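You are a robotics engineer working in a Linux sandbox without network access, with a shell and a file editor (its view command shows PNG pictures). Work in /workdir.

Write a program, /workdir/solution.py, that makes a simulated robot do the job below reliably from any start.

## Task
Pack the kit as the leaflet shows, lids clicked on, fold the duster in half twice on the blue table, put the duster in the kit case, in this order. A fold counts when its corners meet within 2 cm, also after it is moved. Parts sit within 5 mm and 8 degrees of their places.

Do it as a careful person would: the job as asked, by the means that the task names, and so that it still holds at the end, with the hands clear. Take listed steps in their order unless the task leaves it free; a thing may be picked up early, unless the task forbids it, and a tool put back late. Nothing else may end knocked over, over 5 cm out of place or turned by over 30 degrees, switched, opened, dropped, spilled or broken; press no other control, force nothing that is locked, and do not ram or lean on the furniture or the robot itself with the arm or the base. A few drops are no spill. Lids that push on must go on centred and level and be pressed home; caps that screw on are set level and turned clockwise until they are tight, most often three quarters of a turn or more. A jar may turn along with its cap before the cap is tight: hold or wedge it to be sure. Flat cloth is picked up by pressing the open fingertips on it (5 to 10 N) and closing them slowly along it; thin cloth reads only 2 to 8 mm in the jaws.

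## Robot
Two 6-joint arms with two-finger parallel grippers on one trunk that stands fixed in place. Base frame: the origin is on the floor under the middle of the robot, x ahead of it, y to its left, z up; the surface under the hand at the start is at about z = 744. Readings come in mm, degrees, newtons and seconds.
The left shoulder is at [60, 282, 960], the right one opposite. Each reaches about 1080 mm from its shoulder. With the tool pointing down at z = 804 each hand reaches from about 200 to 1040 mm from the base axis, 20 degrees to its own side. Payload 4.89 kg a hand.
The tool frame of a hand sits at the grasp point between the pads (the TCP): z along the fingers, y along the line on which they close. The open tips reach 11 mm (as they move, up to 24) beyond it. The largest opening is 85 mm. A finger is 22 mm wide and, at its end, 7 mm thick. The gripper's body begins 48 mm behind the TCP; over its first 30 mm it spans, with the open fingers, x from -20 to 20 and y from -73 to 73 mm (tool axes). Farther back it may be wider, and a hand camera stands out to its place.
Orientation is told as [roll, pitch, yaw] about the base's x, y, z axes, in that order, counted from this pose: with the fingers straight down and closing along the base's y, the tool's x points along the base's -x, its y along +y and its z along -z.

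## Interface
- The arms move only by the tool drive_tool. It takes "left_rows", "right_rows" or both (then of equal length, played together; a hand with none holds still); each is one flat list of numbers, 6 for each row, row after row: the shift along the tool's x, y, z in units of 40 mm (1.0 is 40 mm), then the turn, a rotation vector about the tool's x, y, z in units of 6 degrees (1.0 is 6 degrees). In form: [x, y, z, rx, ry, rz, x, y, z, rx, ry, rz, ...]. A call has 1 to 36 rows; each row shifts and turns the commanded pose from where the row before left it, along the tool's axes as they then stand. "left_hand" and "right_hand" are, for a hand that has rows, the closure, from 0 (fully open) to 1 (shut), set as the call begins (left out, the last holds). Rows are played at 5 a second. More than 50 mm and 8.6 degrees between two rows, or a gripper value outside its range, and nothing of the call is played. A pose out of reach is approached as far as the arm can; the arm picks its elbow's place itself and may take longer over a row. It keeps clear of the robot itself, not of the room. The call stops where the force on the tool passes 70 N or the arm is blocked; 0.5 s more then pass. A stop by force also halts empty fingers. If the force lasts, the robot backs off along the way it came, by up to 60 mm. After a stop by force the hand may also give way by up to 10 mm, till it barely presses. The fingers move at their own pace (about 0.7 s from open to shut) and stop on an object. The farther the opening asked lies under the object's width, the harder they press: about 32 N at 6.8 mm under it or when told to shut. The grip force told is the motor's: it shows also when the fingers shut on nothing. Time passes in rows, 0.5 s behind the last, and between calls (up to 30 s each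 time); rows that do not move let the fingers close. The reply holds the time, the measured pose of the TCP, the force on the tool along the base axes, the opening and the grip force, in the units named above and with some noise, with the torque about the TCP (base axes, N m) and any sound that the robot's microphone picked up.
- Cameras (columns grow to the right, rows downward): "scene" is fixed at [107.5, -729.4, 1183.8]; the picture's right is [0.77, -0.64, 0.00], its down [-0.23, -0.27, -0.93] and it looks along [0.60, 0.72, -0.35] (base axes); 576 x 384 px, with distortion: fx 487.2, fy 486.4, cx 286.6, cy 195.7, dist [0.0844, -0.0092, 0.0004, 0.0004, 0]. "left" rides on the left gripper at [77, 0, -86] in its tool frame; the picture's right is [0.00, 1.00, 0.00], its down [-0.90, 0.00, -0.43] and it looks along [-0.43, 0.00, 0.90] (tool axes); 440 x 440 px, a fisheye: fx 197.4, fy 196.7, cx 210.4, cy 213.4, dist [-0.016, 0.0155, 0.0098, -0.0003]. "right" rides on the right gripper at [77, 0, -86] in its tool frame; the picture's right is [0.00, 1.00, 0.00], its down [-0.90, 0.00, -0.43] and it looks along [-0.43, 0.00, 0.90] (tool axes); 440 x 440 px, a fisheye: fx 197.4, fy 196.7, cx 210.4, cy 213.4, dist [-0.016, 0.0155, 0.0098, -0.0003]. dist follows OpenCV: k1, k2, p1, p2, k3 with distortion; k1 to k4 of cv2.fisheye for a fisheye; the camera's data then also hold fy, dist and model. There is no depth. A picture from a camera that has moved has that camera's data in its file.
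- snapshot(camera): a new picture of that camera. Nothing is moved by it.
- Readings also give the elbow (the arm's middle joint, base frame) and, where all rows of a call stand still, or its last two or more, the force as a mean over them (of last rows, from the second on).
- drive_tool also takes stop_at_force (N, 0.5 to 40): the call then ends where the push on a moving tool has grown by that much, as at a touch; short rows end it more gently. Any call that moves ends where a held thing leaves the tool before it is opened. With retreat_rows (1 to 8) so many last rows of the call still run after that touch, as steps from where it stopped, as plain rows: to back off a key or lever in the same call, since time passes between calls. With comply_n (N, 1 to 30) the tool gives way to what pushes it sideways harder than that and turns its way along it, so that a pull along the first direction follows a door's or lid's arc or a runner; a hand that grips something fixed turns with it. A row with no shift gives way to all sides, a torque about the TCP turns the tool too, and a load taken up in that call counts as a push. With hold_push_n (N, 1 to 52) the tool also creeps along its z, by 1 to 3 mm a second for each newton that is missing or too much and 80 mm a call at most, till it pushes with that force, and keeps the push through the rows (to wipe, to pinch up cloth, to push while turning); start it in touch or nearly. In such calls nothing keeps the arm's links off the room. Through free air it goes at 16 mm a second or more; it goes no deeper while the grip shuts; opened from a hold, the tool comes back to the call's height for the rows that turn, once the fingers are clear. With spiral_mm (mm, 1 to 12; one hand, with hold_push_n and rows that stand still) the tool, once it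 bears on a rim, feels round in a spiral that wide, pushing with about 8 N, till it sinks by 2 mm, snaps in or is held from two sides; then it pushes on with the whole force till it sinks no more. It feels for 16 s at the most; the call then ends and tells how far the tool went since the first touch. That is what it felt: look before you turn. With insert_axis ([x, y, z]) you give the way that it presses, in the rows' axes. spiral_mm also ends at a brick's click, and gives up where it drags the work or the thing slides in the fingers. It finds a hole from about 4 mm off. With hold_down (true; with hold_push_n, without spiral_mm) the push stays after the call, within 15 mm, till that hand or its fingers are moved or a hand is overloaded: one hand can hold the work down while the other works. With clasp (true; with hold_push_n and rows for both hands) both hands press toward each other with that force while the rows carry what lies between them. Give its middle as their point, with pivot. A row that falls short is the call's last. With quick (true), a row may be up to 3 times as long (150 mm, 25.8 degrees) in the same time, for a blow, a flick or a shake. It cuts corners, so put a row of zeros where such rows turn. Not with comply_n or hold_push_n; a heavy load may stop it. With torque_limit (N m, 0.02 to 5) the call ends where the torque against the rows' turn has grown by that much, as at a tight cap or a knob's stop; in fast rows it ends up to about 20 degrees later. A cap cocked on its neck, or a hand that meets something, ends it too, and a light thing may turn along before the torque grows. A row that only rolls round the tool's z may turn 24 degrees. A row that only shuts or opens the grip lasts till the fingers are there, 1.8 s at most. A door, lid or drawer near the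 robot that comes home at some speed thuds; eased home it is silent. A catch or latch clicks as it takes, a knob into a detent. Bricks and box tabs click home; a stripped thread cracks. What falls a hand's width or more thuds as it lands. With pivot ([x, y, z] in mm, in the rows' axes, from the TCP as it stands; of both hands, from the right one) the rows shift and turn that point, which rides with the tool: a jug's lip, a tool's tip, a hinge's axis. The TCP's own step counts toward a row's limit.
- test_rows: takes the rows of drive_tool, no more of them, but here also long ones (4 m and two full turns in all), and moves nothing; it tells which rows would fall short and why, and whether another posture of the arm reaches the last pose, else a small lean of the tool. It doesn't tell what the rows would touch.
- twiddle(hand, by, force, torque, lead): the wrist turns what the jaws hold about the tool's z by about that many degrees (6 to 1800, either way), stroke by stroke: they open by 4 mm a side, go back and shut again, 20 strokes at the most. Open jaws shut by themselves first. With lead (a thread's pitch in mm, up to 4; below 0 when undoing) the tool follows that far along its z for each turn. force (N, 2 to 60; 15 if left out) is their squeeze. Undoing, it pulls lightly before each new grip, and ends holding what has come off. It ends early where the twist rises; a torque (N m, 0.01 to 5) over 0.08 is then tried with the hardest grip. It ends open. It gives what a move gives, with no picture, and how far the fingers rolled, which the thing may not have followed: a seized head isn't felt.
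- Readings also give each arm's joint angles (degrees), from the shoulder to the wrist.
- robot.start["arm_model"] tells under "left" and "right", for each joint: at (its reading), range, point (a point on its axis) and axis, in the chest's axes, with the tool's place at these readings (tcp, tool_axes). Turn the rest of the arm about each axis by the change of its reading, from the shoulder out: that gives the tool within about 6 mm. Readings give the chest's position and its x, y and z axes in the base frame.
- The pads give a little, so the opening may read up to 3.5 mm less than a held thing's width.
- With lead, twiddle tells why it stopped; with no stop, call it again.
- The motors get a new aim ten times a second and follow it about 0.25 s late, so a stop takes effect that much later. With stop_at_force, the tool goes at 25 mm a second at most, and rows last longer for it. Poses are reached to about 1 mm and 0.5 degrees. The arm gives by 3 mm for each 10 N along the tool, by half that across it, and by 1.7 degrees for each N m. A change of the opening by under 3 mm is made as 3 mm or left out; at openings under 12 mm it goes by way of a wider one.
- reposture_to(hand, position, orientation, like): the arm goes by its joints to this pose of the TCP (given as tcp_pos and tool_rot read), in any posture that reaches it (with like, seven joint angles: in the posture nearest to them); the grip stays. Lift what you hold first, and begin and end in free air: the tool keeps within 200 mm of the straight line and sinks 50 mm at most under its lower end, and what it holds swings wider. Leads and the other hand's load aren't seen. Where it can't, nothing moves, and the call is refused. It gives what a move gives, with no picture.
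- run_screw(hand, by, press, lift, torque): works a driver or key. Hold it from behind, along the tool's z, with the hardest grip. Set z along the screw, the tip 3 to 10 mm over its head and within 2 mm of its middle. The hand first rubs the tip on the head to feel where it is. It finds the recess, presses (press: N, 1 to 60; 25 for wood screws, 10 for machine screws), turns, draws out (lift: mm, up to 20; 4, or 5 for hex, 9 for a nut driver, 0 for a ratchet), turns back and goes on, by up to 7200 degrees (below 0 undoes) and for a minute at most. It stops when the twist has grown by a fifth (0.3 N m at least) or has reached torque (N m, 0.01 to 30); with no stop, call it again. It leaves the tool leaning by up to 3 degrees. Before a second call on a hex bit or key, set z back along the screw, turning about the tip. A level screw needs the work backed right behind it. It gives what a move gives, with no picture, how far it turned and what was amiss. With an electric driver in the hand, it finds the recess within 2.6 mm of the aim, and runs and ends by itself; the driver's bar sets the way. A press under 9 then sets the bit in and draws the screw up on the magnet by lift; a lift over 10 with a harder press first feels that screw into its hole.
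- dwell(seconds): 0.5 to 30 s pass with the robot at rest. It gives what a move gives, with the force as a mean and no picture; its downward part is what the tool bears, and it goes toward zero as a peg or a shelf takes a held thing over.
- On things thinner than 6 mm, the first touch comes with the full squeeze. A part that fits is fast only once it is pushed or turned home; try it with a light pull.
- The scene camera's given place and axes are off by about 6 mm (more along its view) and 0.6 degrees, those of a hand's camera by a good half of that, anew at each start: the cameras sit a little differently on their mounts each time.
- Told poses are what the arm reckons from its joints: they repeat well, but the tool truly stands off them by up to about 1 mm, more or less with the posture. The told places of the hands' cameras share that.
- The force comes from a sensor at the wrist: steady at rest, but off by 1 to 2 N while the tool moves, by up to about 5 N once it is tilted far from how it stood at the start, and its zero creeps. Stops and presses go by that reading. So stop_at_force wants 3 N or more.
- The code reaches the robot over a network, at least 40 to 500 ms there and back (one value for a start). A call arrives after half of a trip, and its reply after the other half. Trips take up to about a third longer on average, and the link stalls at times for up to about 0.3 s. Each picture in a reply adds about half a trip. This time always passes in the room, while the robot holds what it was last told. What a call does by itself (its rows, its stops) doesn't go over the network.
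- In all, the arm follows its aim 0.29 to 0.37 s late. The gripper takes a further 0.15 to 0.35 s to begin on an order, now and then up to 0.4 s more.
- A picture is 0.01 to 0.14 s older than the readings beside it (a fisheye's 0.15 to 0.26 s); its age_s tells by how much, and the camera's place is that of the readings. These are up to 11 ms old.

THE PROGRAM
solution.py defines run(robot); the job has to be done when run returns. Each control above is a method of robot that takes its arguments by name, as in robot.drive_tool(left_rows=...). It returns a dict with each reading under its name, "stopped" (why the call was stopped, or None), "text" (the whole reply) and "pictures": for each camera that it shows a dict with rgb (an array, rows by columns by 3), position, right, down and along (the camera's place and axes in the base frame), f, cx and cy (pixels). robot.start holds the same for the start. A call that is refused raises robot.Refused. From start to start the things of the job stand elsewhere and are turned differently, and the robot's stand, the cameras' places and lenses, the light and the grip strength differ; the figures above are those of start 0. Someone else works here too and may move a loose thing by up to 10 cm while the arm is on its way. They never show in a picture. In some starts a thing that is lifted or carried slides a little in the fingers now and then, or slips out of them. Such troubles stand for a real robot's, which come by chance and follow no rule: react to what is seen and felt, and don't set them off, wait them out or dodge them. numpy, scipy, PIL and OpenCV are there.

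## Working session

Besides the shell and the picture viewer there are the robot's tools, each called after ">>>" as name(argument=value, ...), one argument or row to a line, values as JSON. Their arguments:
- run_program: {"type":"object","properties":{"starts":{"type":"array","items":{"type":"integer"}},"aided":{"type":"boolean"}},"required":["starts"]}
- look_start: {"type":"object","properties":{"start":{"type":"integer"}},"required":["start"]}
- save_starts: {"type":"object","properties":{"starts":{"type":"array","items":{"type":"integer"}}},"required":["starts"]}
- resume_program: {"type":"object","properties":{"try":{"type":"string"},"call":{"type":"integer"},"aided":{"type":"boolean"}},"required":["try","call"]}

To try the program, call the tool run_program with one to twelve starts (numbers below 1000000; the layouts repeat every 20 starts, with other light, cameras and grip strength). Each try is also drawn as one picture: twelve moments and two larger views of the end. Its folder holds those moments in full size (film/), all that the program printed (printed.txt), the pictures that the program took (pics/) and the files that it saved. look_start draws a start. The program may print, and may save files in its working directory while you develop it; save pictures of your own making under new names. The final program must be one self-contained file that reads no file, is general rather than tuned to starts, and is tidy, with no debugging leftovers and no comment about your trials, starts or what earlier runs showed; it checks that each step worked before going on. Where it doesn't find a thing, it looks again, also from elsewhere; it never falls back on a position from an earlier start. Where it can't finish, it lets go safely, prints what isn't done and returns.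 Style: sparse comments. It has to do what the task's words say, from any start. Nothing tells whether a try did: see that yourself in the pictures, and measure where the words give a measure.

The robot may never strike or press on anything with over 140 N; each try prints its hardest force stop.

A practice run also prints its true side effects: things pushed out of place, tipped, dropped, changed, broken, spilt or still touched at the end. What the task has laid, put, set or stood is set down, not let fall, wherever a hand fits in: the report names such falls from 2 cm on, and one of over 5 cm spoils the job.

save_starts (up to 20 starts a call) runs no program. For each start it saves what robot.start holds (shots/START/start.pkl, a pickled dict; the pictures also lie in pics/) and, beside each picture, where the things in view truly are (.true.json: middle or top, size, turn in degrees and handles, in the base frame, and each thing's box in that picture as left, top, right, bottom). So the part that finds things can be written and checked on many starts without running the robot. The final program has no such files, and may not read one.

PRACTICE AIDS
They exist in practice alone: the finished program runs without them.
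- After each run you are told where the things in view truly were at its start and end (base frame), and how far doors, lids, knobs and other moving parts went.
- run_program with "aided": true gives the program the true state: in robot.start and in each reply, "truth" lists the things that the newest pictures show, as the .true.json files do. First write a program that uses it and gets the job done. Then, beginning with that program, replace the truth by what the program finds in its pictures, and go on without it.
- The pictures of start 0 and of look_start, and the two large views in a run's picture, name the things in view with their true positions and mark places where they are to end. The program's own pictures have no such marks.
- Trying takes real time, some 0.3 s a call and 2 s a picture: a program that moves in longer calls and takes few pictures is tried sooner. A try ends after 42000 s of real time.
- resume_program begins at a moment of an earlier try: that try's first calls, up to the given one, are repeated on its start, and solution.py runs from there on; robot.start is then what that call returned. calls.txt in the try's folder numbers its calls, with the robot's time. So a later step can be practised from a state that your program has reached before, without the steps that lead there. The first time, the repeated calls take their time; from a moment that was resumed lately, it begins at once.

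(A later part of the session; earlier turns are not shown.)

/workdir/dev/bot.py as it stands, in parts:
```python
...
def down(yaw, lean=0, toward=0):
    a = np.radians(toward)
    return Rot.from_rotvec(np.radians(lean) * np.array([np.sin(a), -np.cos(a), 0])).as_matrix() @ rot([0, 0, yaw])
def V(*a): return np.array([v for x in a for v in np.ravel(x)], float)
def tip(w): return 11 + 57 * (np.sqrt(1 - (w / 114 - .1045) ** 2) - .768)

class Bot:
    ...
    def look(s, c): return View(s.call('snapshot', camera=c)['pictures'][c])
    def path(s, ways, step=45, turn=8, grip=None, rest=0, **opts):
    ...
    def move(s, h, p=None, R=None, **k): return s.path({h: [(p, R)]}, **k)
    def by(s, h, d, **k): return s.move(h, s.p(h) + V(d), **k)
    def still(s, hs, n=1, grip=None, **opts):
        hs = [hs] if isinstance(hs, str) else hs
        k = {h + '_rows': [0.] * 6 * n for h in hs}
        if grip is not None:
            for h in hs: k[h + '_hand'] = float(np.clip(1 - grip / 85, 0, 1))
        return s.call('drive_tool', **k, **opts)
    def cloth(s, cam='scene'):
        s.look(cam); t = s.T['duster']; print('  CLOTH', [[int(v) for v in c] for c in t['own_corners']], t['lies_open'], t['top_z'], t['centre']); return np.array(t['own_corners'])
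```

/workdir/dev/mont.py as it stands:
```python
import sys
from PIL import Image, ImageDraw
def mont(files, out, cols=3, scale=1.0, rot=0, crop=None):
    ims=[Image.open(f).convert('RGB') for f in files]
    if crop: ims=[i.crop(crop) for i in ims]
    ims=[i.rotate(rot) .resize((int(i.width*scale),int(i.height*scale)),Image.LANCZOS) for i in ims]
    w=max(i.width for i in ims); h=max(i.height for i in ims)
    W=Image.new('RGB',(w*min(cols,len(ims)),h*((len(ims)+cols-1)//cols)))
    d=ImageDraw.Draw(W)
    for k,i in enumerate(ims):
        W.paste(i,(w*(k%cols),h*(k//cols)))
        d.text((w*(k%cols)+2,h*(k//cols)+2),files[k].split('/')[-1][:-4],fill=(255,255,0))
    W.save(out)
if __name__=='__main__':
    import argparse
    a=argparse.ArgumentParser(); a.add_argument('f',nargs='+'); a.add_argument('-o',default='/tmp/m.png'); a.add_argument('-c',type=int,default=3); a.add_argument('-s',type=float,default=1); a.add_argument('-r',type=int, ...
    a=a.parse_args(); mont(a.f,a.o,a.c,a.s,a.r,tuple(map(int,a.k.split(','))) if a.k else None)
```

>>> run_program(
  starts=[0],
  aided=true,
)

```text
start 0: the program ran to its end; ended at 280 s after 125 calls; force stops 0; side effects: none; picture: runs/004_start0/film.png
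truly, at the start (base frame, mm): kit case middle [675.0, -247.0, 755.0], turned -24.0 degrees; cleaner bottle middle [567.0, 92.0, 788.0], turned -39.0 degrees; suede brush middle [522.0, 364.0, 760.0], turned -90.0 degrees; brown cream jar middle [545.0, 181.0, 763.0], turned 136.0 degrees; black cream jar middle [627.0, -17.0, 763.0], turned -140.0 degrees; bottle cap middle [759.0, 98.0, 755.0], turned -77.0 degrees; brown jar lid middle [510.0, 271.0, 750.0], turned 9.0 degrees; black jar lid middle [748.0, 8.0, 750.0], turned -51.0 degrees; duster middle [761.0, 336.0, 765.0], its own corners [[684.0, 399.0, 749.0], [746.0, 334.0, 745.0], [716.0, 282.0, 745.0], [852.0, 423.0, 745.0]], 28% lying open; blue table top [781.0, -2.0, 744.0], turned -87.0 degrees; kit case top [657.0, -286.0, 748.0], turned -24.0 degrees
truly, at the end (base frame, mm): kit case middle [670.0, -248.0, 755.0], turned -26.0 degrees; cleaner bottle middle [624.0, -125.0, 797.0], turned -21.0 degrees; suede brush middle [793.0, -206.0, 769.0], turned -25.0 degrees; brown cream jar middle [677.0, -149.0, 772.0], turned 146.0 degrees; black cream jar middle [737.0, -178.0, 772.0], turned -125.0 degrees; bottle cap middle [624.0, -125.0, 836.0], turned -73.0 degrees; brown jar lid middle [677.0, -149.0, 790.0], turned 9.0 degrees; black jar lid middle [737.0, -178.0, 790.0], turned -53.0 degrees; duster middle [761.0, 336.0, 765.0], its own corners [[684.0, 399.0, 749.0], [746.0, 334.0, 745.0], [716.0, 282.0, 745.0], [852.0, 423.0, 745.0]], 28% lying open; blue table top [781.0, -2.0, 744.0], turned -87.0 degrees; kit case top [651.0, -287.0, 748.0], turned -26.0 degrees
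l changed by as much as was asked; the commanded pose now lies on the row's line, as far along as the tool got
  bottom at 9.559621968659826
236.3 [25.1] {'hold_push_n': 10, 'spiral_mm': 4} r [625.4, -123.0, 821.7] [0.0, 0.2, -24.8] F[-3.2, 0.8, 6.9] w32.0 g26 the right tool went since the first touch: [0.3, 0.3, -0.1]
  bottom at 9.459621968659917
237.4 [1.4] {} r [625.5, -123.2, 821.7] [0.0, 0.4, -24.4] F[-2.4, 1.3, 5.6] w32.0 g26
239.3 [1.9] {'right_hand': 0.5176470588235293} r [625.4, -123.2, 821.7] [0.0, 0.3, -24.3] F[0.7, 0.5, -0.1] w41.0 g0
240.7 [0.8] {} r [625.2, -123.8, 911.3] [-0.2, 0.2, -23.9] F[0.2, 0.0, -1.4] w41.0 g0
{'name': 'cleaner bottle', 'centre': [625.0, -123.0, 797.0], 'size': [33.0, 33.0, 87.0], 'yaw': -39.0, 'tilt': 0, 'foot_top_z': [754.0, 841.0]}
== bottle cap
243.0 [1.2] {'right_hand': 0.44705882352941173} r [759.5, 97.6, 914.1] [-0.2, 0.2, -24.0] F[0.7, 0.0, -0.8] w46.8 g0
244.6 [0.9] {} r [759.8, 98.6, 803.5] [0.0, 0.1, -24.0] F[-0.2, -0.4, -0.3] w46.8 g0
246.0 [0.8] {} r [759.0, 97.9, 773.5] [0.0, 0.1, -24.0] F[0.5, 0.2, -0.2] w46.8 g0
247.8 [1.5] {'right_hand': 0.8470588235294118} r [758.8, 97.8, 772.8] [0.0, 0.1, -24.0] F[-0.2, -0.1, 0.0] w22.6 g30
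249.4 [1.7] {} r [759.1, 97.8, 914.3] [0.0, 0.1, -24.0] F[0.7, -0.1, -1.1] w22.6 g29
251.6 [2.7] {} r [624.0, -124.0, 913.6] [0.0, 0.1, -24.0] F[1.0, 0.1, -0.6] w22.6 g30
252.9 [1.3] {} r [625.3, -123.5, 872.7] [0.1, -0.3, -24.0] F[0.3, 0.4, -0.1] w22.6 g29
255.2 [2.4] {'stop_at_force': 4} r [625.8, -123.1, 854.1] [0.1, -0.2, -24.0] F[-0.3, 0.3, 0.6] w22.6 g29 stopped in row 7 (right hand): the force on the tool changed by as much as was asked; the commanded pose now lies on the row's line, as far along as the tool got
  bottom at 81.14620529078218
272.6 [25.0] {'hold_push_n': 45, 'spiral_mm': 4} r [623.0, -124.9, 854.0] [0.2, -0.5, -24.0] F[2.4, -0.7, 7.5] w22.6 g30 the right tool went since the first touch: [-2.5, -1.5, 0.1]
  bottom at 81.04620529078215
273.8 [1.4] {} r [622.6, -124.0, 853.7] [0.2, -0.6, -24.0] F[1.7, -0.6, 5.3] w22.6 g29
275.8 [1.7] {'right_hand': 0.6352941176470588} r [622.5, -124.1, 853.8] [0.1, -0.5, -24.0] F[0.6, 0.3, -0.4] w30.8 g0
277.0 [0.6] {} r [624.7, -123.9, 912.0] [0.1, -0.2, -24.0] F[0.5, 0.3, -0.7] w30.8 g0
{'name': 'bottle cap', 'centre': [624.0, -125.0, 836.0], 'size': [23.0, 23.0, 21.0], 'yaw': -73.0, 'tilt': 0, 'foot_top_z': [825.0, 847.0]}
280.0 [1.5] {'right_hand': 0.0} r [448.7, -479.2, 1050.0] [0.0, -0.3, 0.0] F[0.5, 0.2, -0.6] w85.0 g0
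```

```bash
cd /workdir; R=runs/004_start0; grep -E "==|bottom|spiral|stop_at|name|click|sound|heard" $R/printed.txt | sed 's/the force on the tool changed.*//' | cut -c1-220;  python3 dev/mont.py $(ls $R/pics/*.png | tail -28 | sed -n '1,4p;9,12p;17,20p;25,28p') -c 4 -s 0.95
```

```text
== black cream jar
17.3 [1.8] {'stop_at_force': 4} r [740.7, -176.1, 797.5] [0.2, 0.0, -24.3] F[0.7, 0.4, 0.2] w44.1 g28 stopped in row 7 (right hand): 
  bottom at 9.580423325555785
34.7 [19.6] {'hold_push_n': 10, 'spiral_mm': 4} r [740.3, -174.9, 796.0] [0.3, -0.3, -24.7] F[0.5, -2.0, 8.2] w44.1 g28 the right tool went since the first touch: [-0.7, 0.7, -1.4]
  bottom at 8.080423325555785
{'name': 'black cream jar', 'centre': [740.0, -175.0, 772.0], 'size': [44.0, 44.0, 37.0], 'yaw': -141.0, 'tilt': 0, 'foot_top_z': [754.0, 791.0]}
== brown cream jar
55.5 [2.0] {'stop_at_force': 4} r [680.5, -148.3, 797.9] [-0.2, -0.2, -23.7] F[0.3, 0.0, 0.5] w44.5 g29 stopped in row 8 (right hand): 
  bottom at 9.980423325555876
72.9 [20.5] {'hold_push_n': 10, 'spiral_mm': 4} r [680.2, -147.9, 797.7] [-0.2, -0.4, -24.6] F[-0.7, -1.4, 6.3] w44.5 g30 the right tool went since the first touch: [-0.2, 0.5, -0.1]
  bottom at 9.78042332555583
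{'name': 'brown cream jar', 'centre': [680.0, -148.0, 772.0], 'size': [44.0, 44.0, 37.0], 'yaw': 134.0, 'tilt': 0, 'foot_top_z': [754.0, 791.0]}
== black jar lid
91.0 [2.0] {'stop_at_force': 4} r [739.8, -176.1, 813.6] [0.0, -0.2, -23.9] F[0.4, 0.2, -0.9] w46.8 g28 stopped in row 6 (right hand): 
  bottom at 46.142932524980665
109.0 [25.2] {'hold_push_n': 45, 'spiral_mm': 4} r [740.2, -175.6, 808.8] [0.0, -0.4, -23.5] F[-1.0, -0.6, 8.1] w46.8 g28 the right tool went since the first touch: [0.0, 0.6, -0.1]
  bottom at 41.3429325249806
{'name': 'black jar lid', 'centre': [741.0, -176.0, 790.0], 'size': [47.0, 47.0, 11.0], 'yaw': -52.0, 'tilt': 0, 'foot_top_z': [785.0, 796.0]}
== brown jar lid
129.9 [2.3] {'stop_at_force': 4} r [679.5, -148.3, 812.5] [0.2, -0.1, -24.0] F[0.3, 0.2, -0.8] w47.2 g28 stopped in row 7 (right hand): 
  bottom at 45.04293252498064
147.5 [29.1] {'hold_push_n': 45, 'spiral_mm': 4} r [679.4, -148.0, 807.9] [0.2, -0.1, -25.0] F[2.2, 0.1, 7.7] w47.2 g29 the right tool went since the first touch: [-0.1, 0.4, 0.0]
  bottom at 40.44293252498062
{'name': 'brown jar lid', 'centre': [680.0, -149.0, 790.0], 'size': [47.0, 47.0, 11.0], 'yaw': 9.0, 'tilt': 0, 'foot_top_z': [785.0, 796.0]}
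== suede brush
189.0 [1.5] {'stop_at_force': 4} r [799.0, -200.3, 810.5] [-0.2, 0.1, 66.1] F[0.6, -0.1, 0.8] w27.7 g28 stopped in row 4 (right hand): 
  bottom at 21.846379163510278
199.8 [14.1] {'hold_push_n': 10, 'spiral_mm': 4} r [795.9, -201.1, 797.0] [-0.3, 0.6, 65.9] F[0.2, -0.7, 1.7] w27.7 g28 the right tool went since the first touch: [-3.1, -0.8, -13.3] stopped in row 5 (right hand): it san
  bottom at 8.346379163510278
{'name': 'suede brush', 'centre': [796.0, -203.0, 769.0], 'size': [28.0, 70.0, 31.0], 'yaw': -24.0, 'tilt': 0, 'foot_top_z': [754.0, 784.0]}
== cleaner bottle
218.9 [2.2] {'stop_at_force': 4} r [625.1, -123.3, 821.8] [-0.1, 0.2, -23.9] F[0.5, -0.1, 1.3] w32.0 g26 stopped in row 7 (right hand): 
  bottom at 9.559621968659826
236.3 [25.1] {'hold_push_n': 10, 'spiral_mm': 4} r [625.4, -123.0, 821.7] [0.0, 0.2, -24.8] F[-3.2, 0.8, 6.9] w32.0 g26 the right tool went since the first touch: [0.3, 0.3, -0.1]
  bottom at 9.459621968659917
{'name': 'cleaner bottle', 'centre': [625.0, -123.0, 797.0], 'size': [33.0, 33.0, 87.0], 'yaw': -39.0, 'tilt': 0, 'foot_top_z': [754.0, 841.0]}
== bottle cap
255.2 [2.4] {'stop_at_force': 4} r [625.8, -123.1, 854.1] [0.1, -0.2, -24.0] F[-0.3, 0.3, 0.6] w22.6 g29 stopped in row 7 (right hand): 
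  bottom at 81.14620529078218
272.6 [25.0] {'hold_push_n': 45, 'spiral_mm': 4} r [623.0, -124.9, 854.0] [0.2, -0.5, -24.0] F[2.4, -0.7, 7.5] w22.6 g30 the right tool went since the first touch: [-2.5, -1.5, 0.1]
  bottom at 81.04620529078215
{'name': 'bottle cap', 'centre': [624.0, -125.0, 836.0], 'size': [23.0, 23.0, 21.0], 'yaw': -73.0, 'tilt': 0, 'foot_top_z': [825.0, 847.0]}
```

View /tmp/m.png

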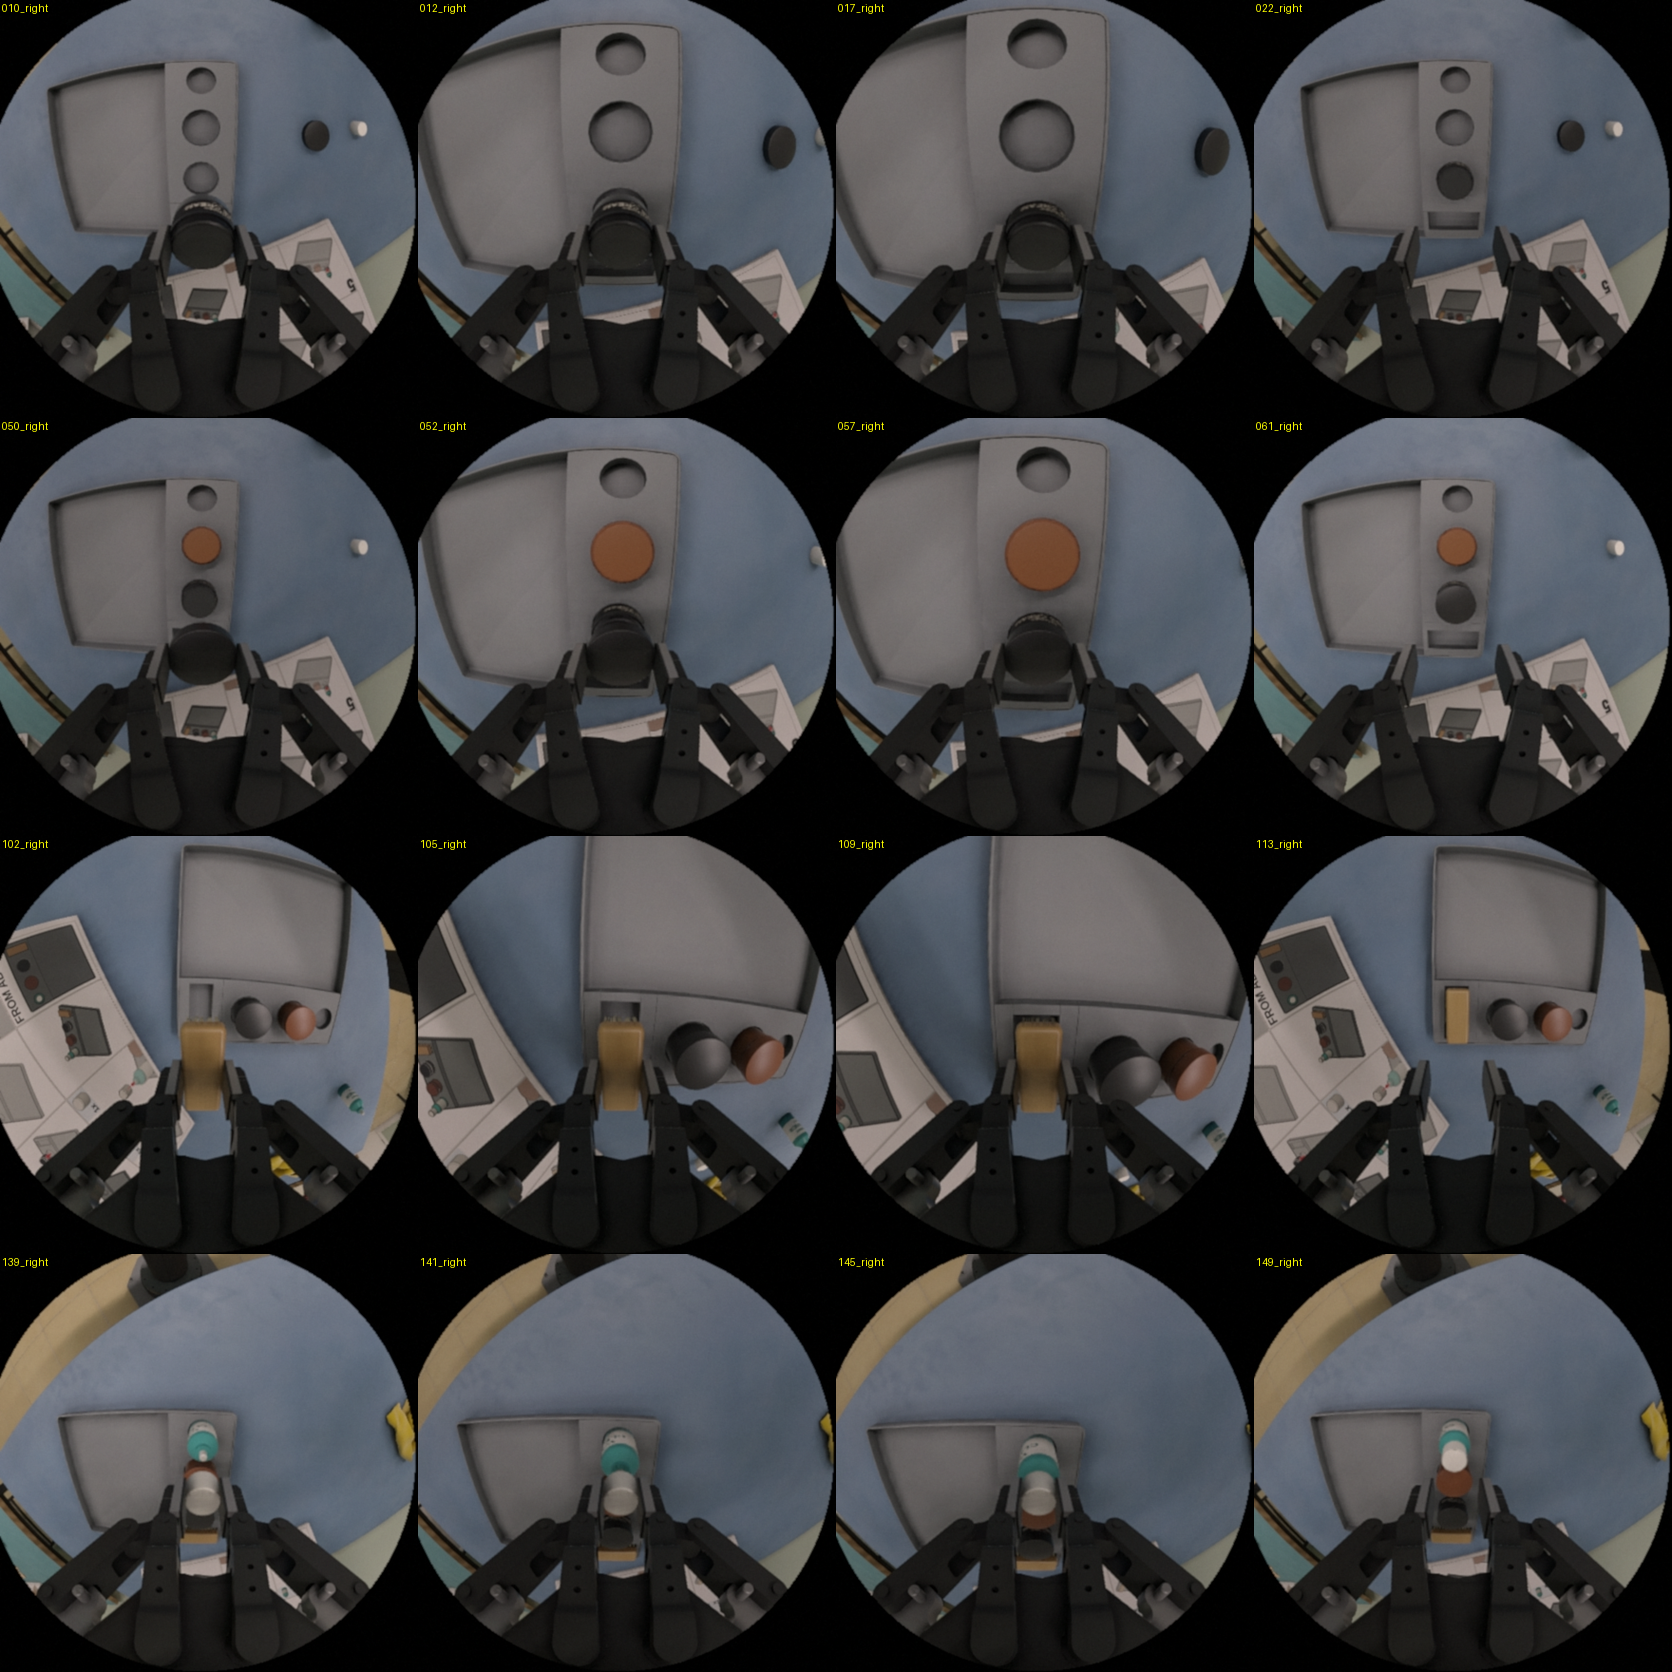

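```bash
cd /workdir; tail -2 runs/004_start0/calls.txt; cat > solution.py <<'EOF'
import sys; sys.path.insert(0, '/workdir/dev')
from bot import *
def run(robot):
    b = Bot(robot); h='right'
    for n,p,top in [('black jar lid',[737,-178],796),('brown jar lid',[677,-149],796),('bottle cap',[624,-125],847)]:
        b.move(h, V(p, 920), down(66), grip=0)
        b.move(h, V(p, top+24+8)); b.by(h,[0,0,-20],step=3,stop_at_force=4)
        for f in (10,20,30,40,50):
            r=b.still(h,4,hold_push_n=f)
        print([k for k in r])
        b.move(h, V(p, 920)); b.look(h); print(b.T[n])
    b.move(h, V(450,-480,1050), down(0), grip=85)
EOF
```

```text
124 277.1 s snapshot
125 280.0 s drive_tool
```

>>> resume_program(
  try="004_start0",
  call=125,
  aided=true,
)

```text
start 0: the program ran to its end; ended at 328 s after 31 calls; force stops 0; side effects: none; picture: runs/005_start0/film.png
truly, at the start (base frame, mm): kit case middle [675.0, -247.0, 755.0], turned -24.0 degrees; cleaner bottle middle [567.0, 92.0, 788.0], turned -39.0 degrees; suede brush middle [522.0, 364.0, 760.0], turned -90.0 degrees; brown cream jar middle [545.0, 181.0, 763.0], turned 136.0 degrees; black cream jar middle [627.0, -17.0, 763.0], turned -140.0 degrees; bottle cap middle [759.0, 98.0, 755.0], turned -77.0 degrees; brown jar lid middle [510.0, 271.0, 750.0], turned 9.0 degrees; black jar lid middle [748.0, 8.0, 750.0], turned -51.0 degrees; duster middle [761.0, 336.0, 765.0], its own corners [[684.0, 399.0, 749.0], [746.0, 334.0, 745.0], [716.0, 282.0, 745.0], [852.0, 423.0, 745.0]], 28% lying open; blue table top [781.0, -2.0, 744.0], turned -87.0 degrees; kit case top [657.0, -286.0, 748.0], turned -24.0 degrees
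truly, at the end (base frame, mm): kit case middle [671.0, -248.0, 755.0], turned -26.0 degrees; cleaner bottle middle [626.0, -123.0, 797.0], turned -21.0 degrees; suede brush middle [794.0, -205.0, 769.0], turned -25.0 degrees; brown cream jar middle [680.0, -149.0, 772.0], turned 146.0 degrees; black cream jar middle [740.0, -178.0, 772.0], turned -125.0 degrees; bottle cap middle [626.0, -123.0, 835.0], turned -73.0 degrees; brown jar lid middle [680.0, -149.0, 789.0], turned 9.0 degrees; black jar lid middle [740.0, -178.0, 789.0], turned -53.0 degrees; duster middle [761.0, 336.0, 765.0], its own corners [[684.0, 399.0, 749.0], [746.0, 334.0, 745.0], [716.0, 282.0, 745.0], [852.0, 423.0, 745.0]], 28% lying open; blue table top [781.0, -2.0, 744.0], turned -87.0 degrees; kit case top [652.0, -286.0, 748.0], turned -26.0 degrees
, 65.8] F[-8.3, -3.9, 50.2] w0.0 g22
['stopped', 'text', 'time', 'left_tcp_pos', 'left_tool_rot', 'left_force', 'left_mean force', 'left_ft_torque', 'left_gripper_width', 'left_finger_force', 'left_joint angles', 'left_elbow', 'right_tcp_pos', 'right_tool_rot', 'right_force', 'right_mean force', 'right_ft_torque', 'right_gripper_width', 'right_finger_force', 'right_joint angles', 'right_elbow', "right joints allow a turn about the tool's z of", 'chest position', 'chest axes', 'truth', 'pictures']
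311.4 [1.5] {} r [676.5, -149.3, 896.5] [-0.2, -0.1, 65.8] F[0.0, -0.4, -0.3] w0.0 g25
{'name': 'brown jar lid', 'centre': [679.0, -149.0, 789.0], 'size': [47.0, 47.0, 11.0], 'yaw': 9.0, 'tilt': 0, 'foot_top_z': [783.0, 795.0]}
312.8 [0.9] {'right_hand': 1.0} r [623.7, -125.3, 920.6] [0.0, 0.1, 66.3] F[0.8, 0.0, -1.0] w0.0 g25
313.8 [0.8] {} r [624.3, -124.6, 879.0] [0.3, 0.2, 66.3] F[0.2, -0.2, 0.2] w0.0 g25
315.5 [1.8] {'stop_at_force': 4} r [624.1, -124.9, 870.4] [0.3, 0.2, 66.3] F[0.8, 0.3, 1.1] w0.0 g22 stopped in row 5 (right hand): the force on the tool changed by as much as was asked; the commanded pose now lies on the row's line, as far along as the tool got
317.1 [2.0] {'hold_push_n': 10} r [625.0, -124.6, 870.0] [0.1, 0.1, 66.3] F[-0.6, -0.2, 9.4] w0.0 g22
318.7 [2.1] {'hold_push_n': 20} r [625.1, -124.2, 869.6] [-0.1, 0.0, 66.3] F[-0.9, -0.7, 19.0] w0.0 g22
320.3 [2.0] {'hold_push_n': 30} r [625.4, -124.0, 868.3] [-0.2, 0.0, 66.3] F[-2.6, -1.5, 28.1] w0.0 g21 heard: snap
321.9 [2.1] {'hold_push_n': 40} r [625.6, -123.8, 868.1] [-0.3, -0.2, 66.3] F[-4.0, -0.6, 38.7] w0.0 g22
323.5 [1.8] {'hold_push_n': 50} r [626.2, -123.6, 868.3] [-0.4, -0.2, 66.3] F[-5.4, -1.0, 49.5] w0.0 g22
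['stopped', 'text', 'time', 'left_tcp_pos', 'left_tool_rot', 'left_force', 'left_mean force', 'left_ft_torque', 'left_gripper_width', 'left_finger_force', 'left_joint angles', 'left_elbow', 'right_tcp_pos', 'right_tool_rot', 'right_force', 'right_mean force', 'right_ft_torque', 'right_gripper_width', 'right_finger_force', 'right_joint angles', 'right_elbow', "right joints allow a turn about the tool's z of", 'chest position', 'chest axes', 'truth', 'pictures']
324.7 [1.2] {} r [622.9, -125.9, 896.6] [0.1, 0.1, 66.3] F[0.6, 0.2, -0.9] w0.0 g25
{'name': 'bottle cap', 'centre': [626.0, -123.0, 835.0], 'size': [23.0, 23.0, 21.0], 'yaw': -73.0, 'tilt': 0, 'foot_top_z': [824.0, 846.0]}
327.7 [1.5] {'right_hand': 0.0} r [449.4, -479.4, 1049.2] [0.3, 0.2, 0.0] F[0.8, 0.2, -0.1] w85.0 g0
```

```bash
cd /workdir; R=runs/005_start0; grep -v "^\['" $R/printed.txt | sed 's/the force on the tool changed.*//' | cut -c1-160 | head -20; tail -2 $R/calls.txt; head -3 $R/calls.txt
```

```text
283.7 [2.4] {'right_hand': 1.0} r [737.4, -179.9, 918.3] [0.4, 0.3, 65.8] F[0.1, -0.1, 0.0] w0.0 g24
286.1 [1.6] {} r [737.0, -177.6, 827.9] [0.4, 0.3, 65.8] F[0.3, 0.1, -0.1] w0.0 g25
287.8 [1.6] {'stop_at_force': 4} r [737.0, -177.7, 819.4] [0.4, 0.3, 65.8] F[1.0, 0.2, 1.4] w0.0 g22 stopped in row 6 (right hand): 
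289.4 [2.4] {'hold_push_n': 10} r [737.3, -177.7, 819.0] [0.3, 0.2, 65.8] F[-0.8, -0.5, 10.0] w0.0 g22
291.0 [2.1] {'hold_push_n': 20} r [737.7, -177.5, 817.5] [0.1, 0.3, 65.8] F[-2.8, -2.4, 20.0] w0.0 g22 heard: snap
292.6 [2.2] {'hold_push_n': 30} r [737.9, -177.5, 817.3] [-0.1, 0.1, 65.8] F[-3.4, -2.0, 29.9] w0.0 g22
294.2 [2.0] {'hold_push_n': 40} r [738.3, -177.5, 817.4] [-0.2, 0.1, 65.8] F[-5.7, -2.3, 39.7] w0.0 g22
295.8 [2.1] {'hold_push_n': 50} r [738.8, -177.6, 817.2] [-0.3, 0.1, 65.9] F[-8.1, -3.1, 49.8] w0.0 g22
297.2 [1.5] {} r [736.4, -177.9, 895.3] [0.3, 0.3, 65.8] F[0.5, -0.3, -0.5] w0.0 g25
{'name': 'black jar lid', 'centre': [739.0, -178.0, 789.0], 'size': [47.0, 47.0, 11.0], 'yaw': -53.0, 'tilt': 0, 'foot_top_z': [783.0, 795.0]}
298.6 [0.9] {'right_hand': 1.0} r [676.9, -149.4, 919.6] [-0.3, -0.1, 65.7] F[0.5, -0.2, -0.7] w0.0 g24
300.0 [0.9] {} r [676.2, -148.9, 828.7] [-0.2, 0.0, 65.8] F[0.6, -0.4, 0.4] w0.0 g25
301.9 [1.7] {'stop_at_force': 4} r [676.5, -148.5, 819.3] [-0.2, -0.1, 65.8] F[0.2, -0.1, 0.7] w0.0 g22 stopped in row 6 (right hand): 
303.5 [2.0] {'hold_push_n': 10} r [677.0, -148.2, 818.9] [-0.3, -0.1, 65.8] F[-2.0, -1.0, 10.6] w0.0 g23
305.1 [2.2] {'hold_push_n': 20} r [677.5, -148.6, 817.6] [-0.4, -0.2, 65.8] F[-3.1, -0.3, 18.8] w0.0 g22 heard: snap
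306.8 [2.0] {'hold_push_n': 30} r [677.7, -148.5, 817.4] [-0.6, -0.2, 65.8] F[-3.2, -2.2, 28.9] w0.0 g22
308.4 [2.1] {'hold_push_n': 40} r [678.0, -148.5, 817.3] [-0.7, -0.2, 65.8] F[-6.1, -3.1, 39.8] w0.0 g22
310.0 [2.1] {'hold_push_n': 50} r [678.3, -148.7, 817.0] [-0.8, -0.2, 65.8] F[-8.3, -3.9, 50.2] w0.0 g22
311.4 [1.5] {} r [676.5, -149.3, 896.5] [-0.2, -0.1, 65.8] F[0.0, -0.4, -0.3] w0.0 g25
{'name': 'brown jar lid', 'centre': [679.0, -149.0, 789.0], 'size': [47.0, 47.0, 11.0], 'yaw': 9.0, 'tilt': 0, 'foot_top_z': [783.0, 795.0]}
155 324.9 s snapshot
156 327.7 s drive_tool
1 2.2 s drive_tool
2 5.4 s drive_tool
3 7.0 s drive_tool
```

```bash
cd /workdir
cat > dev/cl0.py <<'EOF'
from bot import *
from pack0 import *
def unit(v): return v / np.linalg.norm(v)
def ang(v): return np.degrees(np.arctan2(v[1], v[0]))
def pinch(b, h, xy, yaw, zt, w=30, f=7, lean=0, toward=0, up=70, see=False):
    R = down(yaw, lean, toward); z = R[:, 2]
    at = lambda dz: V(xy, zt + dz + 11 * np.sin(np.radians(lean))) - z * tip(w)
    b.move(h, at(up), R, grip=w); b.move(h, at(12), R, step=30, rest=1)
    b.by(h, [0, 0, -20], step=3, stop_at_force=4)
    if see: b.look(h)
    b.still(h, 2, hold_push_n=f); b.still(h, 5, grip=0, hold_push_n=f)
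    if see: b.look(h)
    b.by(h, [0, 0, 12], step=6)
def overview(b, xy, h='left', z=960):
    o = 'right' if h == 'left' else 'left'
    b.move(h, V(xy[0] + 20, xy[1], z), down(0, -10, 0), grip=85); return b.cloth(h)
EOF
cat > solution.py <<'EOF'
import sys; sys.path.insert(0, '/workdir/dev')
from cl0 import *
def run(robot):
    b = Bot(robot); zt = 744
    C = overview(b, [761, 336])
    pinch(b, 'left', [842, 414], -45, zt, w=30, see=True)
    b.move('left', [700, 350, 1200], down(0), step=30); b.cloth()
    # drag-lay toward +y
    b.path({'left': [([620, 130, 1150], down(0)), ([620, 500, 775], None)]}, step=20); C = b.cloth()
    b.move('right', [620, 150, 960], down(0)); C = b.cloth('right')
    print(C)
EOF
```

```text
(no output)
```

>>> resume_program(
  try="005_start0",
  call=156,
  aided=true,
)

```text
start 0: the program ran to its end; ended at 359 s after 17 calls; force stops 0; side effects: kit cloth is still touched; picture: runs/006_start0/film.png
truly, at the start (base frame, mm): kit case middle [675.0, -247.0, 755.0], turned -24.0 degrees; cleaner bottle middle [567.0, 92.0, 788.0], turned -39.0 degrees; suede brush middle [522.0, 364.0, 760.0], turned -90.0 degrees; brown cream jar middle [545.0, 181.0, 763.0], turned 136.0 degrees; black cream jar middle [627.0, -17.0, 763.0], turned -140.0 degrees; bottle cap middle [759.0, 98.0, 755.0], turned -77.0 degrees; brown jar lid middle [510.0, 271.0, 750.0], turned 9.0 degrees; black jar lid middle [748.0, 8.0, 750.0], turned -51.0 degrees; duster middle [761.0, 336.0, 765.0], its own corners [[684.0, 399.0, 749.0], [746.0, 334.0, 745.0], [716.0, 282.0, 745.0], [852.0, 423.0, 745.0]], 28% lying open; blue table top [781.0, -2.0, 744.0], turned -87.0 degrees; kit case top [657.0, -286.0, 748.0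], turned -24.0 degrees
truly, at the end (base frame, mm): kit case middle [671.0, -248.0, 755.0], turned -26.0 degrees; cleaner bottle middle [626.0, -123.0, 797.0], turned -21.0 degrees; suede brush middle [794.0, -205.0, 769.0], turned -25.0 degrees; brown cream jar middle [680.0, -149.0, 772.0], turned 146.0 degrees; black cream jar middle [740.0, -178.0, 772.0], turned -125.0 degrees; bottle cap middle [626.0, -123.0, 835.0], turned -73.0 degrees; brown jar lid middle [680.0, -149.0, 789.0], turned 9.0 degrees; black jar lid middle [740.0, -178.0, 789.0], turned -53.0 degrees; duster middle [627.0, 326.0, 755.0], its own corners [[593.0, 337.0, 745.0], [635.0, 197.0, 754.0], [695.0, 271.0, 762.0], [623.0, 498.0, 748.0]], 48% lying open; blue table top [781.0, -2.0, 744.0], turned -87.0 degrees; kit case top [652.0, -286.0, 748.0], turned -26.0 degrees
330.3 [1.8] {'left_hand': 0.0} l [780.9, 336.6, 959.6] [0.0, 10.1, 0.2] F[-0.2, -0.8, -0.3] w85.0 g0
  CLOTH [[684, 399, 749], [746, 334, 745], [716, 282, 745], [852, 423, 745]] 0.28 803.0 [761.0, 336.0, 765.0]
332.5 [1.3] {'left_hand': 0.6470588235294117} l [842.8, 414.5, 838.8] [0.0, -0.1, -45.1] F[-0.1, -0.5, 0.2] w30.4 g0
333.9 [0.9] {} l [841.5, 413.1, 779.0] [0.1, -0.1, -45.2] F[0.3, -0.1, 0.6] w30.4 g0
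335.8 [3.3] {'stop_at_force': 4} l [841.8, 413.1, 770.4] [0.0, -0.1, -45.2] F[-0.2, -0.4, 1.9] w30.4 g0 stopped in row 6 (left hand): the force on the tool changed by as much as was asked; the commanded pose now lies on the row's line, as far along as the tool got
337.1 [2.1] {'hold_push_n': 7} l [841.9, 413.2, 770.2] [0.0, -0.2, -45.2] F[-0.9, -0.1, 5.7] w30.8 g1
339.6 [4.8] {'left_hand': 1.0, 'hold_push_n': 7} l [842.2, 412.9, 771.1] [0.1, -0.3, -45.2] F[0.4, -2.0, 5.7] w2.0 g32
340.9 [2.3] {} l [841.6, 413.4, 779.6] [0.0, -0.1, -45.2] F[1.0, -0.2, -0.4] w2.0 g32
344.8 [8.2] {} l [700.3, 349.0, 1199.2] [0.2, 0.1, 0.1] F[0.1, -1.1, -0.8] w2.0 g32
  CLOTH [[658, 394, 914], [709, 357, 797], [723, 298, 932], [703, 349, 1174]] 0.14 1183.0 [708.0, 345.0, 984.0]
352.9 [18.5] {} l [620.8, 456.7, 816.0] [-0.3, 0.1, 0.0] F[-0.4, -1.0, 0.3] w2.0 g32
354.4 [3.4] {} l [620.4, 497.6, 774.2] [0.0, -0.1, 0.0] F[0.4, -1.1, 0.8] w2.0 g31
  CLOTH [[593, 337, 745], [635, 197, 754], [695, 271, 762], [623, 498, 748]] 0.48 776.0 [627.0, 326.0, 755.0]
358.4 [7.4] {} r [619.5, 150.2, 959.4] [-0.1, 0.3, 0.0] F[0.4, -0.3, -0.3] w85.0 g0
  CLOTH [[593, 337, 745], [635, 197, 754], [695, 271, 762], [623, 498, 749]] 0.48 776.0 [627.0, 326.0, 755.0]
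[[593. 337. 745.]
 [635. 197. 754.]
 [695. 271. 762.]
 [623. 498. 749.]]
```

```bash
cd /workdir; R=runs/006_start0; python3 dev/mont.py $(ls $R/pics/*.png | tail -6) -c 3 -s 1.0
```

```text
(no output)
```

View /tmp/m.png

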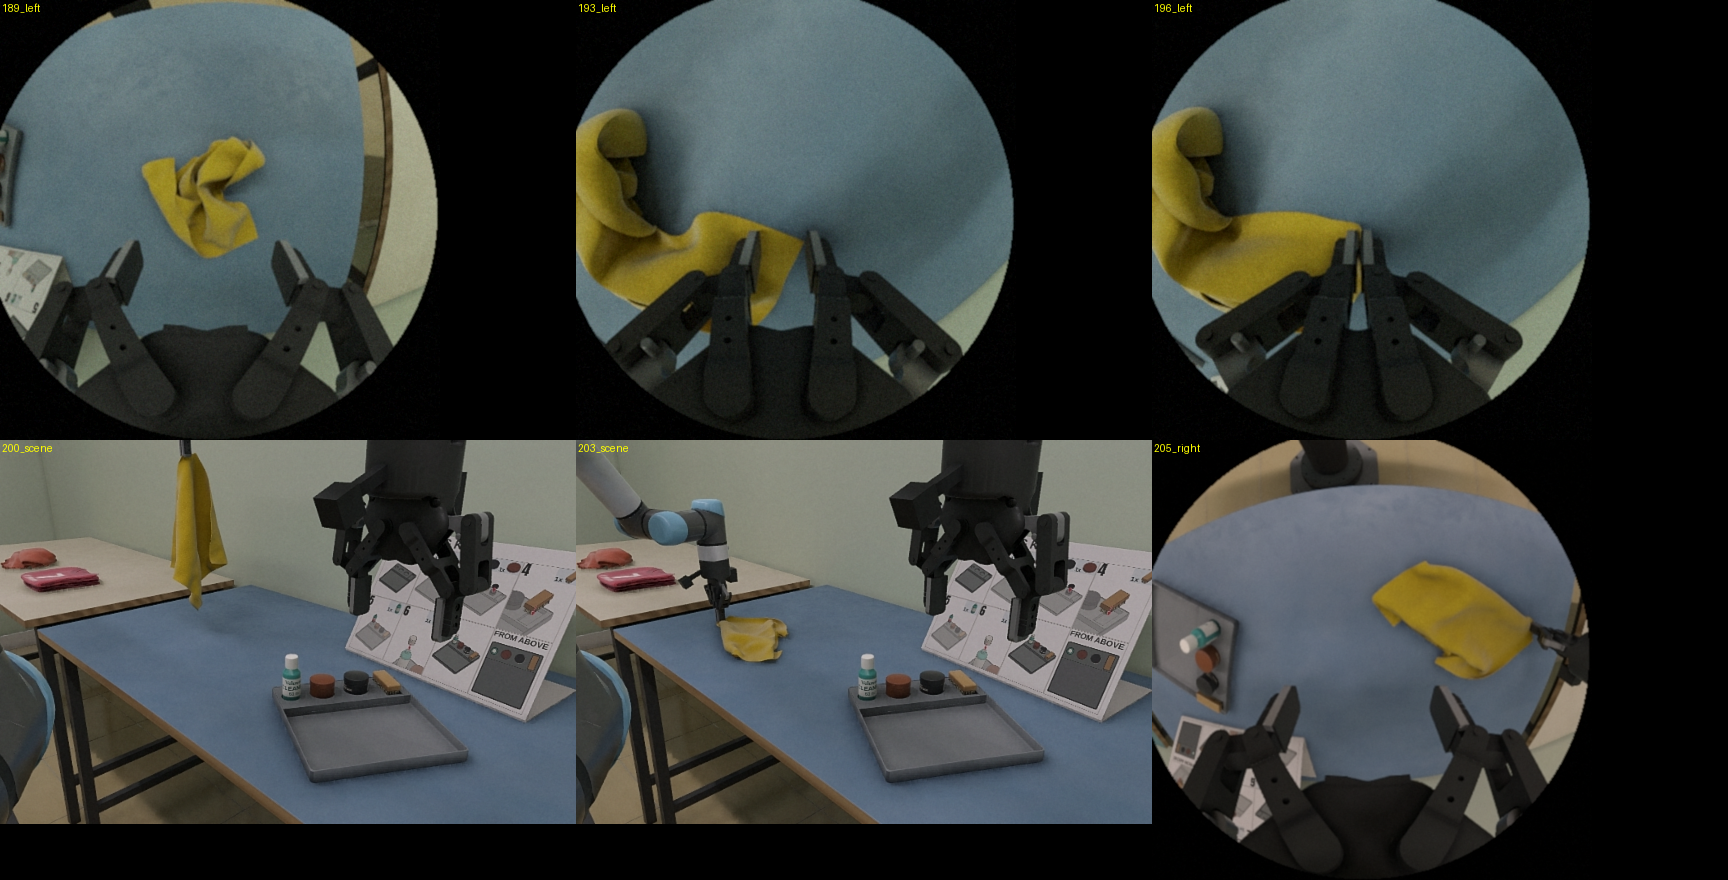

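```bash
cd /workdir; tail -1 runs/006_start0/calls.txt; cat > solution.py <<'EOF'
import sys; sys.path.insert(0, '/workdir/dev')
from cl0 import *
def run(robot):
    b = Bot(robot); zt = 744
    pinch(b, 'right', [697, 273], 30, zt, w=40, see=True)
    b.path({'left': [([620, 400, 1080], down(-90))], 'right': [([620, 200, 1080], down(90))]}, step=25); b.cloth()
    for i in range(8):
        b.path({'left': [(b.p('left') + V(0, 4, 0), None)], 'right': [(b.p('right') - V(0, 4, 0), None)]}, rest=3); C=b.cloth()
        print(b.r['left_mean force'], b.r['right_mean force'])
        if b.r['right_mean force'][1]-b.r['left_mean force'][1] > 5: break
    b.look('left'); b.look('right')
EOF
```

```text
173 358.6 s snapshot
```

>>> resume_program(
  try="006_start0",
  call=173,
  aided=true,
)

```text
start 0: the program ran to its end; ended at 387 s after 28 calls; force stops 0; side effects: kit cloth is still touched; picture: runs/007_start0/film.png
truly, at the start (base frame, mm): kit case middle [675.0, -247.0, 755.0], turned -24.0 degrees; cleaner bottle middle [567.0, 92.0, 788.0], turned -39.0 degrees; suede brush middle [522.0, 364.0, 760.0], turned -90.0 degrees; brown cream jar middle [545.0, 181.0, 763.0], turned 136.0 degrees; black cream jar middle [627.0, -17.0, 763.0], turned -140.0 degrees; bottle cap middle [759.0, 98.0, 755.0], turned -77.0 degrees; brown jar lid middle [510.0, 271.0, 750.0], turned 9.0 degrees; black jar lid middle [748.0, 8.0, 750.0], turned -51.0 degrees; duster middle [761.0, 336.0, 765.0], its own corners [[684.0, 399.0, 749.0], [746.0, 334.0, 745.0], [716.0, 282.0, 745.0], [852.0, 423.0, 745.0]], 28% lying open; blue table top [781.0, -2.0, 744.0], turned -87.0 degrees; kit case top [657.0, -286.0, 748.0], turned -24.0 degrees
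truly, at the end (base frame, mm): kit case middle [671.0, -248.0, 755.0], turned -26.0 degrees; cleaner bottle middle [626.0, -123.0, 797.0], turned -21.0 degrees; suede brush middle [794.0, -205.0, 769.0], turned -25.0 degrees; brown cream jar middle [680.0, -149.0, 772.0], turned 146.0 degrees; black cream jar middle [740.0, -178.0, 772.0], turned -125.0 degrees; bottle cap middle [626.0, -123.0, 835.0], turned -73.0 degrees; brown jar lid middle [680.0, -149.0, 789.0], turned 9.0 degrees; black jar lid middle [740.0, -178.0, 789.0], turned -53.0 degrees; duster middle [616.0, 406.0, 866.0], its own corners [[668.0, 451.0, 796.0], [577.0, 305.0, 764.0], [613.0, 366.0, 799.0], [621.0, 429.0, 1054.0]], 19% lying open; blue table top [781.0, -2.0, 744.0], turned -87.0 degrees; kit case top [652.0, -286.0, 748.0], turned -26.0 degrees
7, 1054]] 0.17 1063.0 [618.0, 374.0, 866.0]
374.4 [3.4] {} l [620.5, 404.6, 1079.6] [-0.2, 0.1, -89.8] F[0.2, -0.6, -0.2] w2.0 g32 r [619.3, 195.7, 1079.6] [0.0, 0.1, 89.6] F[0.7, 0.7, 0.0] w0.0 g22
  CLOTH [[669, 407, 797], [576, 284, 764], [610, 342, 799], [621, 401, 1054]] 0.18 1063.0 [617.0, 380.0, 866.0]
[0.3, -0.5, -0.31] [0.69, 0.58, -0.28]
376.1 [3.4] {} l [620.3, 408.7, 1079.6] [-0.2, 0.1, -89.8] F[0.3, -1.4, 0.0] w2.0 g32 r [619.1, 191.8, 1079.5] [0.0, 0.1, 89.6] F[0.5, 0.4, -0.3] w0.0 g22
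  CLOTH [[671, 425, 797], [576, 285, 764], [611, 343, 799], [621, 405, 1054]] 0.19 1063.0 [616.0, 383.0, 866.0]
[0.38, -1.27, -0.03] [0.6, 0.47, -0.4]
377.9 [2.9] {} l [620.9, 412.3, 1079.4] [-0.2, 0.1, -89.8] F[0.7, -0.8, 0.1] w2.0 g32 r [619.4, 187.7, 1079.5] [0.0, 0.1, 89.6] F[1.1, 1.1, -0.5] w0.0 g22
  CLOTH [[671, 428, 797], [576, 285, 764], [612, 346, 799], [621, 409, 1054]] 0.19 1063.0 [616.0, 385.0, 866.0]
[0.62, -0.72, 0.34] [1.0, 0.78, -0.57]
379.7 [3.2] {} l [620.4, 416.6, 1079.6] [-0.2, 0.1, -89.8] F[0.5, -1.0, 0.2] w2.0 g32 r [619.4, 184.0, 1079.8] [0.0, 0.1, 89.6] F[0.4, 0.4, -0.1] w0.0 g22
  CLOTH [[669, 431, 796], [576, 289, 764], [612, 350, 799], [621, 413, 1054]] 0.19 1063.0 [616.0, 389.0, 866.0]
[0.36, -0.89, 0.29] [0.52, 0.49, -0.15]
381.5 [2.9] {} l [620.9, 420.2, 1079.6] [-0.2, 0.1, -89.8] F[0.5, -0.7, 0.2] w2.0 g32 r [619.5, 179.8, 1079.5] [0.0, 0.1, 89.6] F[0.0, 0.6, -0.2] w0.0 g22
  CLOTH [[669, 435, 796], [576, 293, 764], [613, 354, 799], [621, 417, 1054]] 0.19 1063.0 [616.0, 393.0, 866.0]
[0.4, -0.44, 0.03] [0.26, 0.46, -0.25]
383.3 [3.6] {} l [620.3, 424.6, 1079.5] [-0.2, 0.1, -89.8] F[0.2, -1.4, -0.3] w2.0 g31 r [619.8, 175.3, 1079.8] [0.0, 0.1, 89.6] F[0.3, 0.1, -0.3] w0.0 g22
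  CLOTH [[669, 439, 796], [577, 297, 764], [613, 358, 799], [621, 421, 1054]] 0.19 1063.0 [616.0, 397.0, 866.0]
[0.28, -1.17, -0.5] [0.37, 0.16, -0.52]
385.1 [3.4] {} l [620.3, 429.0, 1079.7] [-0.2, 0.1, -89.8] F[0.2, -1.2, -0.1] w2.0 g32 r [619.3, 171.8, 1079.7] [0.0, 0.1, 89.6] F[0.4, 1.1, -0.6] w0.0 g22
  CLOTH [[669, 445, 796], [577, 300, 764], [613, 362, 799], [621, 425, 1054]] 0.19 1063.0 [616.0, 402.0, 866.0]
[0.19, -0.82, -0.1] [0.47, 0.87, -0.58]
386.9 [3.1] {} l [620.6, 432.6, 1079.3] [-0.2, 0.1, -89.8] F[0.0, -0.8, 0.1] w2.0 g32 r [619.6, 167.8, 1079.3] [0.0, 0.1, 89.6] F[-0.2, 0.4, -0.1] w0.0 g22
  CLOTH [[669, 447, 796], [577, 305, 764], [613, 366, 799], [621, 429, 1054]] 0.19 1063.0 [616.0, 405.0, 866.0]
[0.0, -0.63, -0.01] [-0.16, 0.41, -0.31]
```

```bash
cd /workdir; R=runs/007_start0; head -9 $R/printed.txt | cut -c1-150; python3 dev/mont.py $(ls $R/pics/*.png | tail -13 | head -3) -c 3 -s 1.0
```

```text
360.9 [4.9] {'right_hand': 0.5294117647058824} r [683.6, 250.4, 857.8] [-0.1, -0.3, 24.5] F[0.1, 0.5, 0.0] w40.6 g0 right hand out of reach, approache
361.9 [2.1] {} r [684.8, 253.7, 840.2] [-0.1, -0.3, 26.2] F[0.8, 0.0, -0.2] w40.6 g0 right hand out of reach, approached as far as the arm can: row 1 
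364.1 [4.6] {'stop_at_force': 4} r [685.3, 254.0, 820.3] [-0.1, -0.4, 26.2] F[0.4, -0.1, -0.3] w40.6 g0
365.5 [2.7] {'hold_push_n': 7} r [685.1, 253.8, 814.1] [-0.1, -0.4, 26.2] F[0.7, -0.2, 0.0] w40.6 g0
367.7 [4.9] {'right_hand': 1.0, 'hold_push_n': 7} r [685.7, 254.7, 801.9] [-0.1, -0.4, 26.2] F[0.0, 0.2, 0.1] w0.0 g22
369.2 [3.1] {} r [685.5, 254.2, 814.4] [-0.1, -0.4, 26.2] F[0.4, 0.5, -0.7] w0.0 g22
372.6 [9.0] {} l [620.2, 400.8, 1079.9] [-0.2, 0.1, -89.8] F[0.4, -0.1, -0.1] w2.0 g32 r [619.5, 199.7, 1080.3] [0.0, 0.0, 89.7] F[0.7, -0.1, -0.5] w0
  CLOTH [[672, 388, 798], [576, 286, 766], [608, 335, 800], [621, 397, 1054]] 0.17 1063.0 [618.0, 374.0, 866.0]
374.4 [3.4] {} l [620.5, 404.6, 1079.6] [-0.2, 0.1, -89.8] F[0.2, -0.6, -0.2] w2.0 g32 r [619.3, 195.7, 1079.6] [0.0, 0.1, 89.6] F[0.7, 0.7, 0.0] w0.0
```

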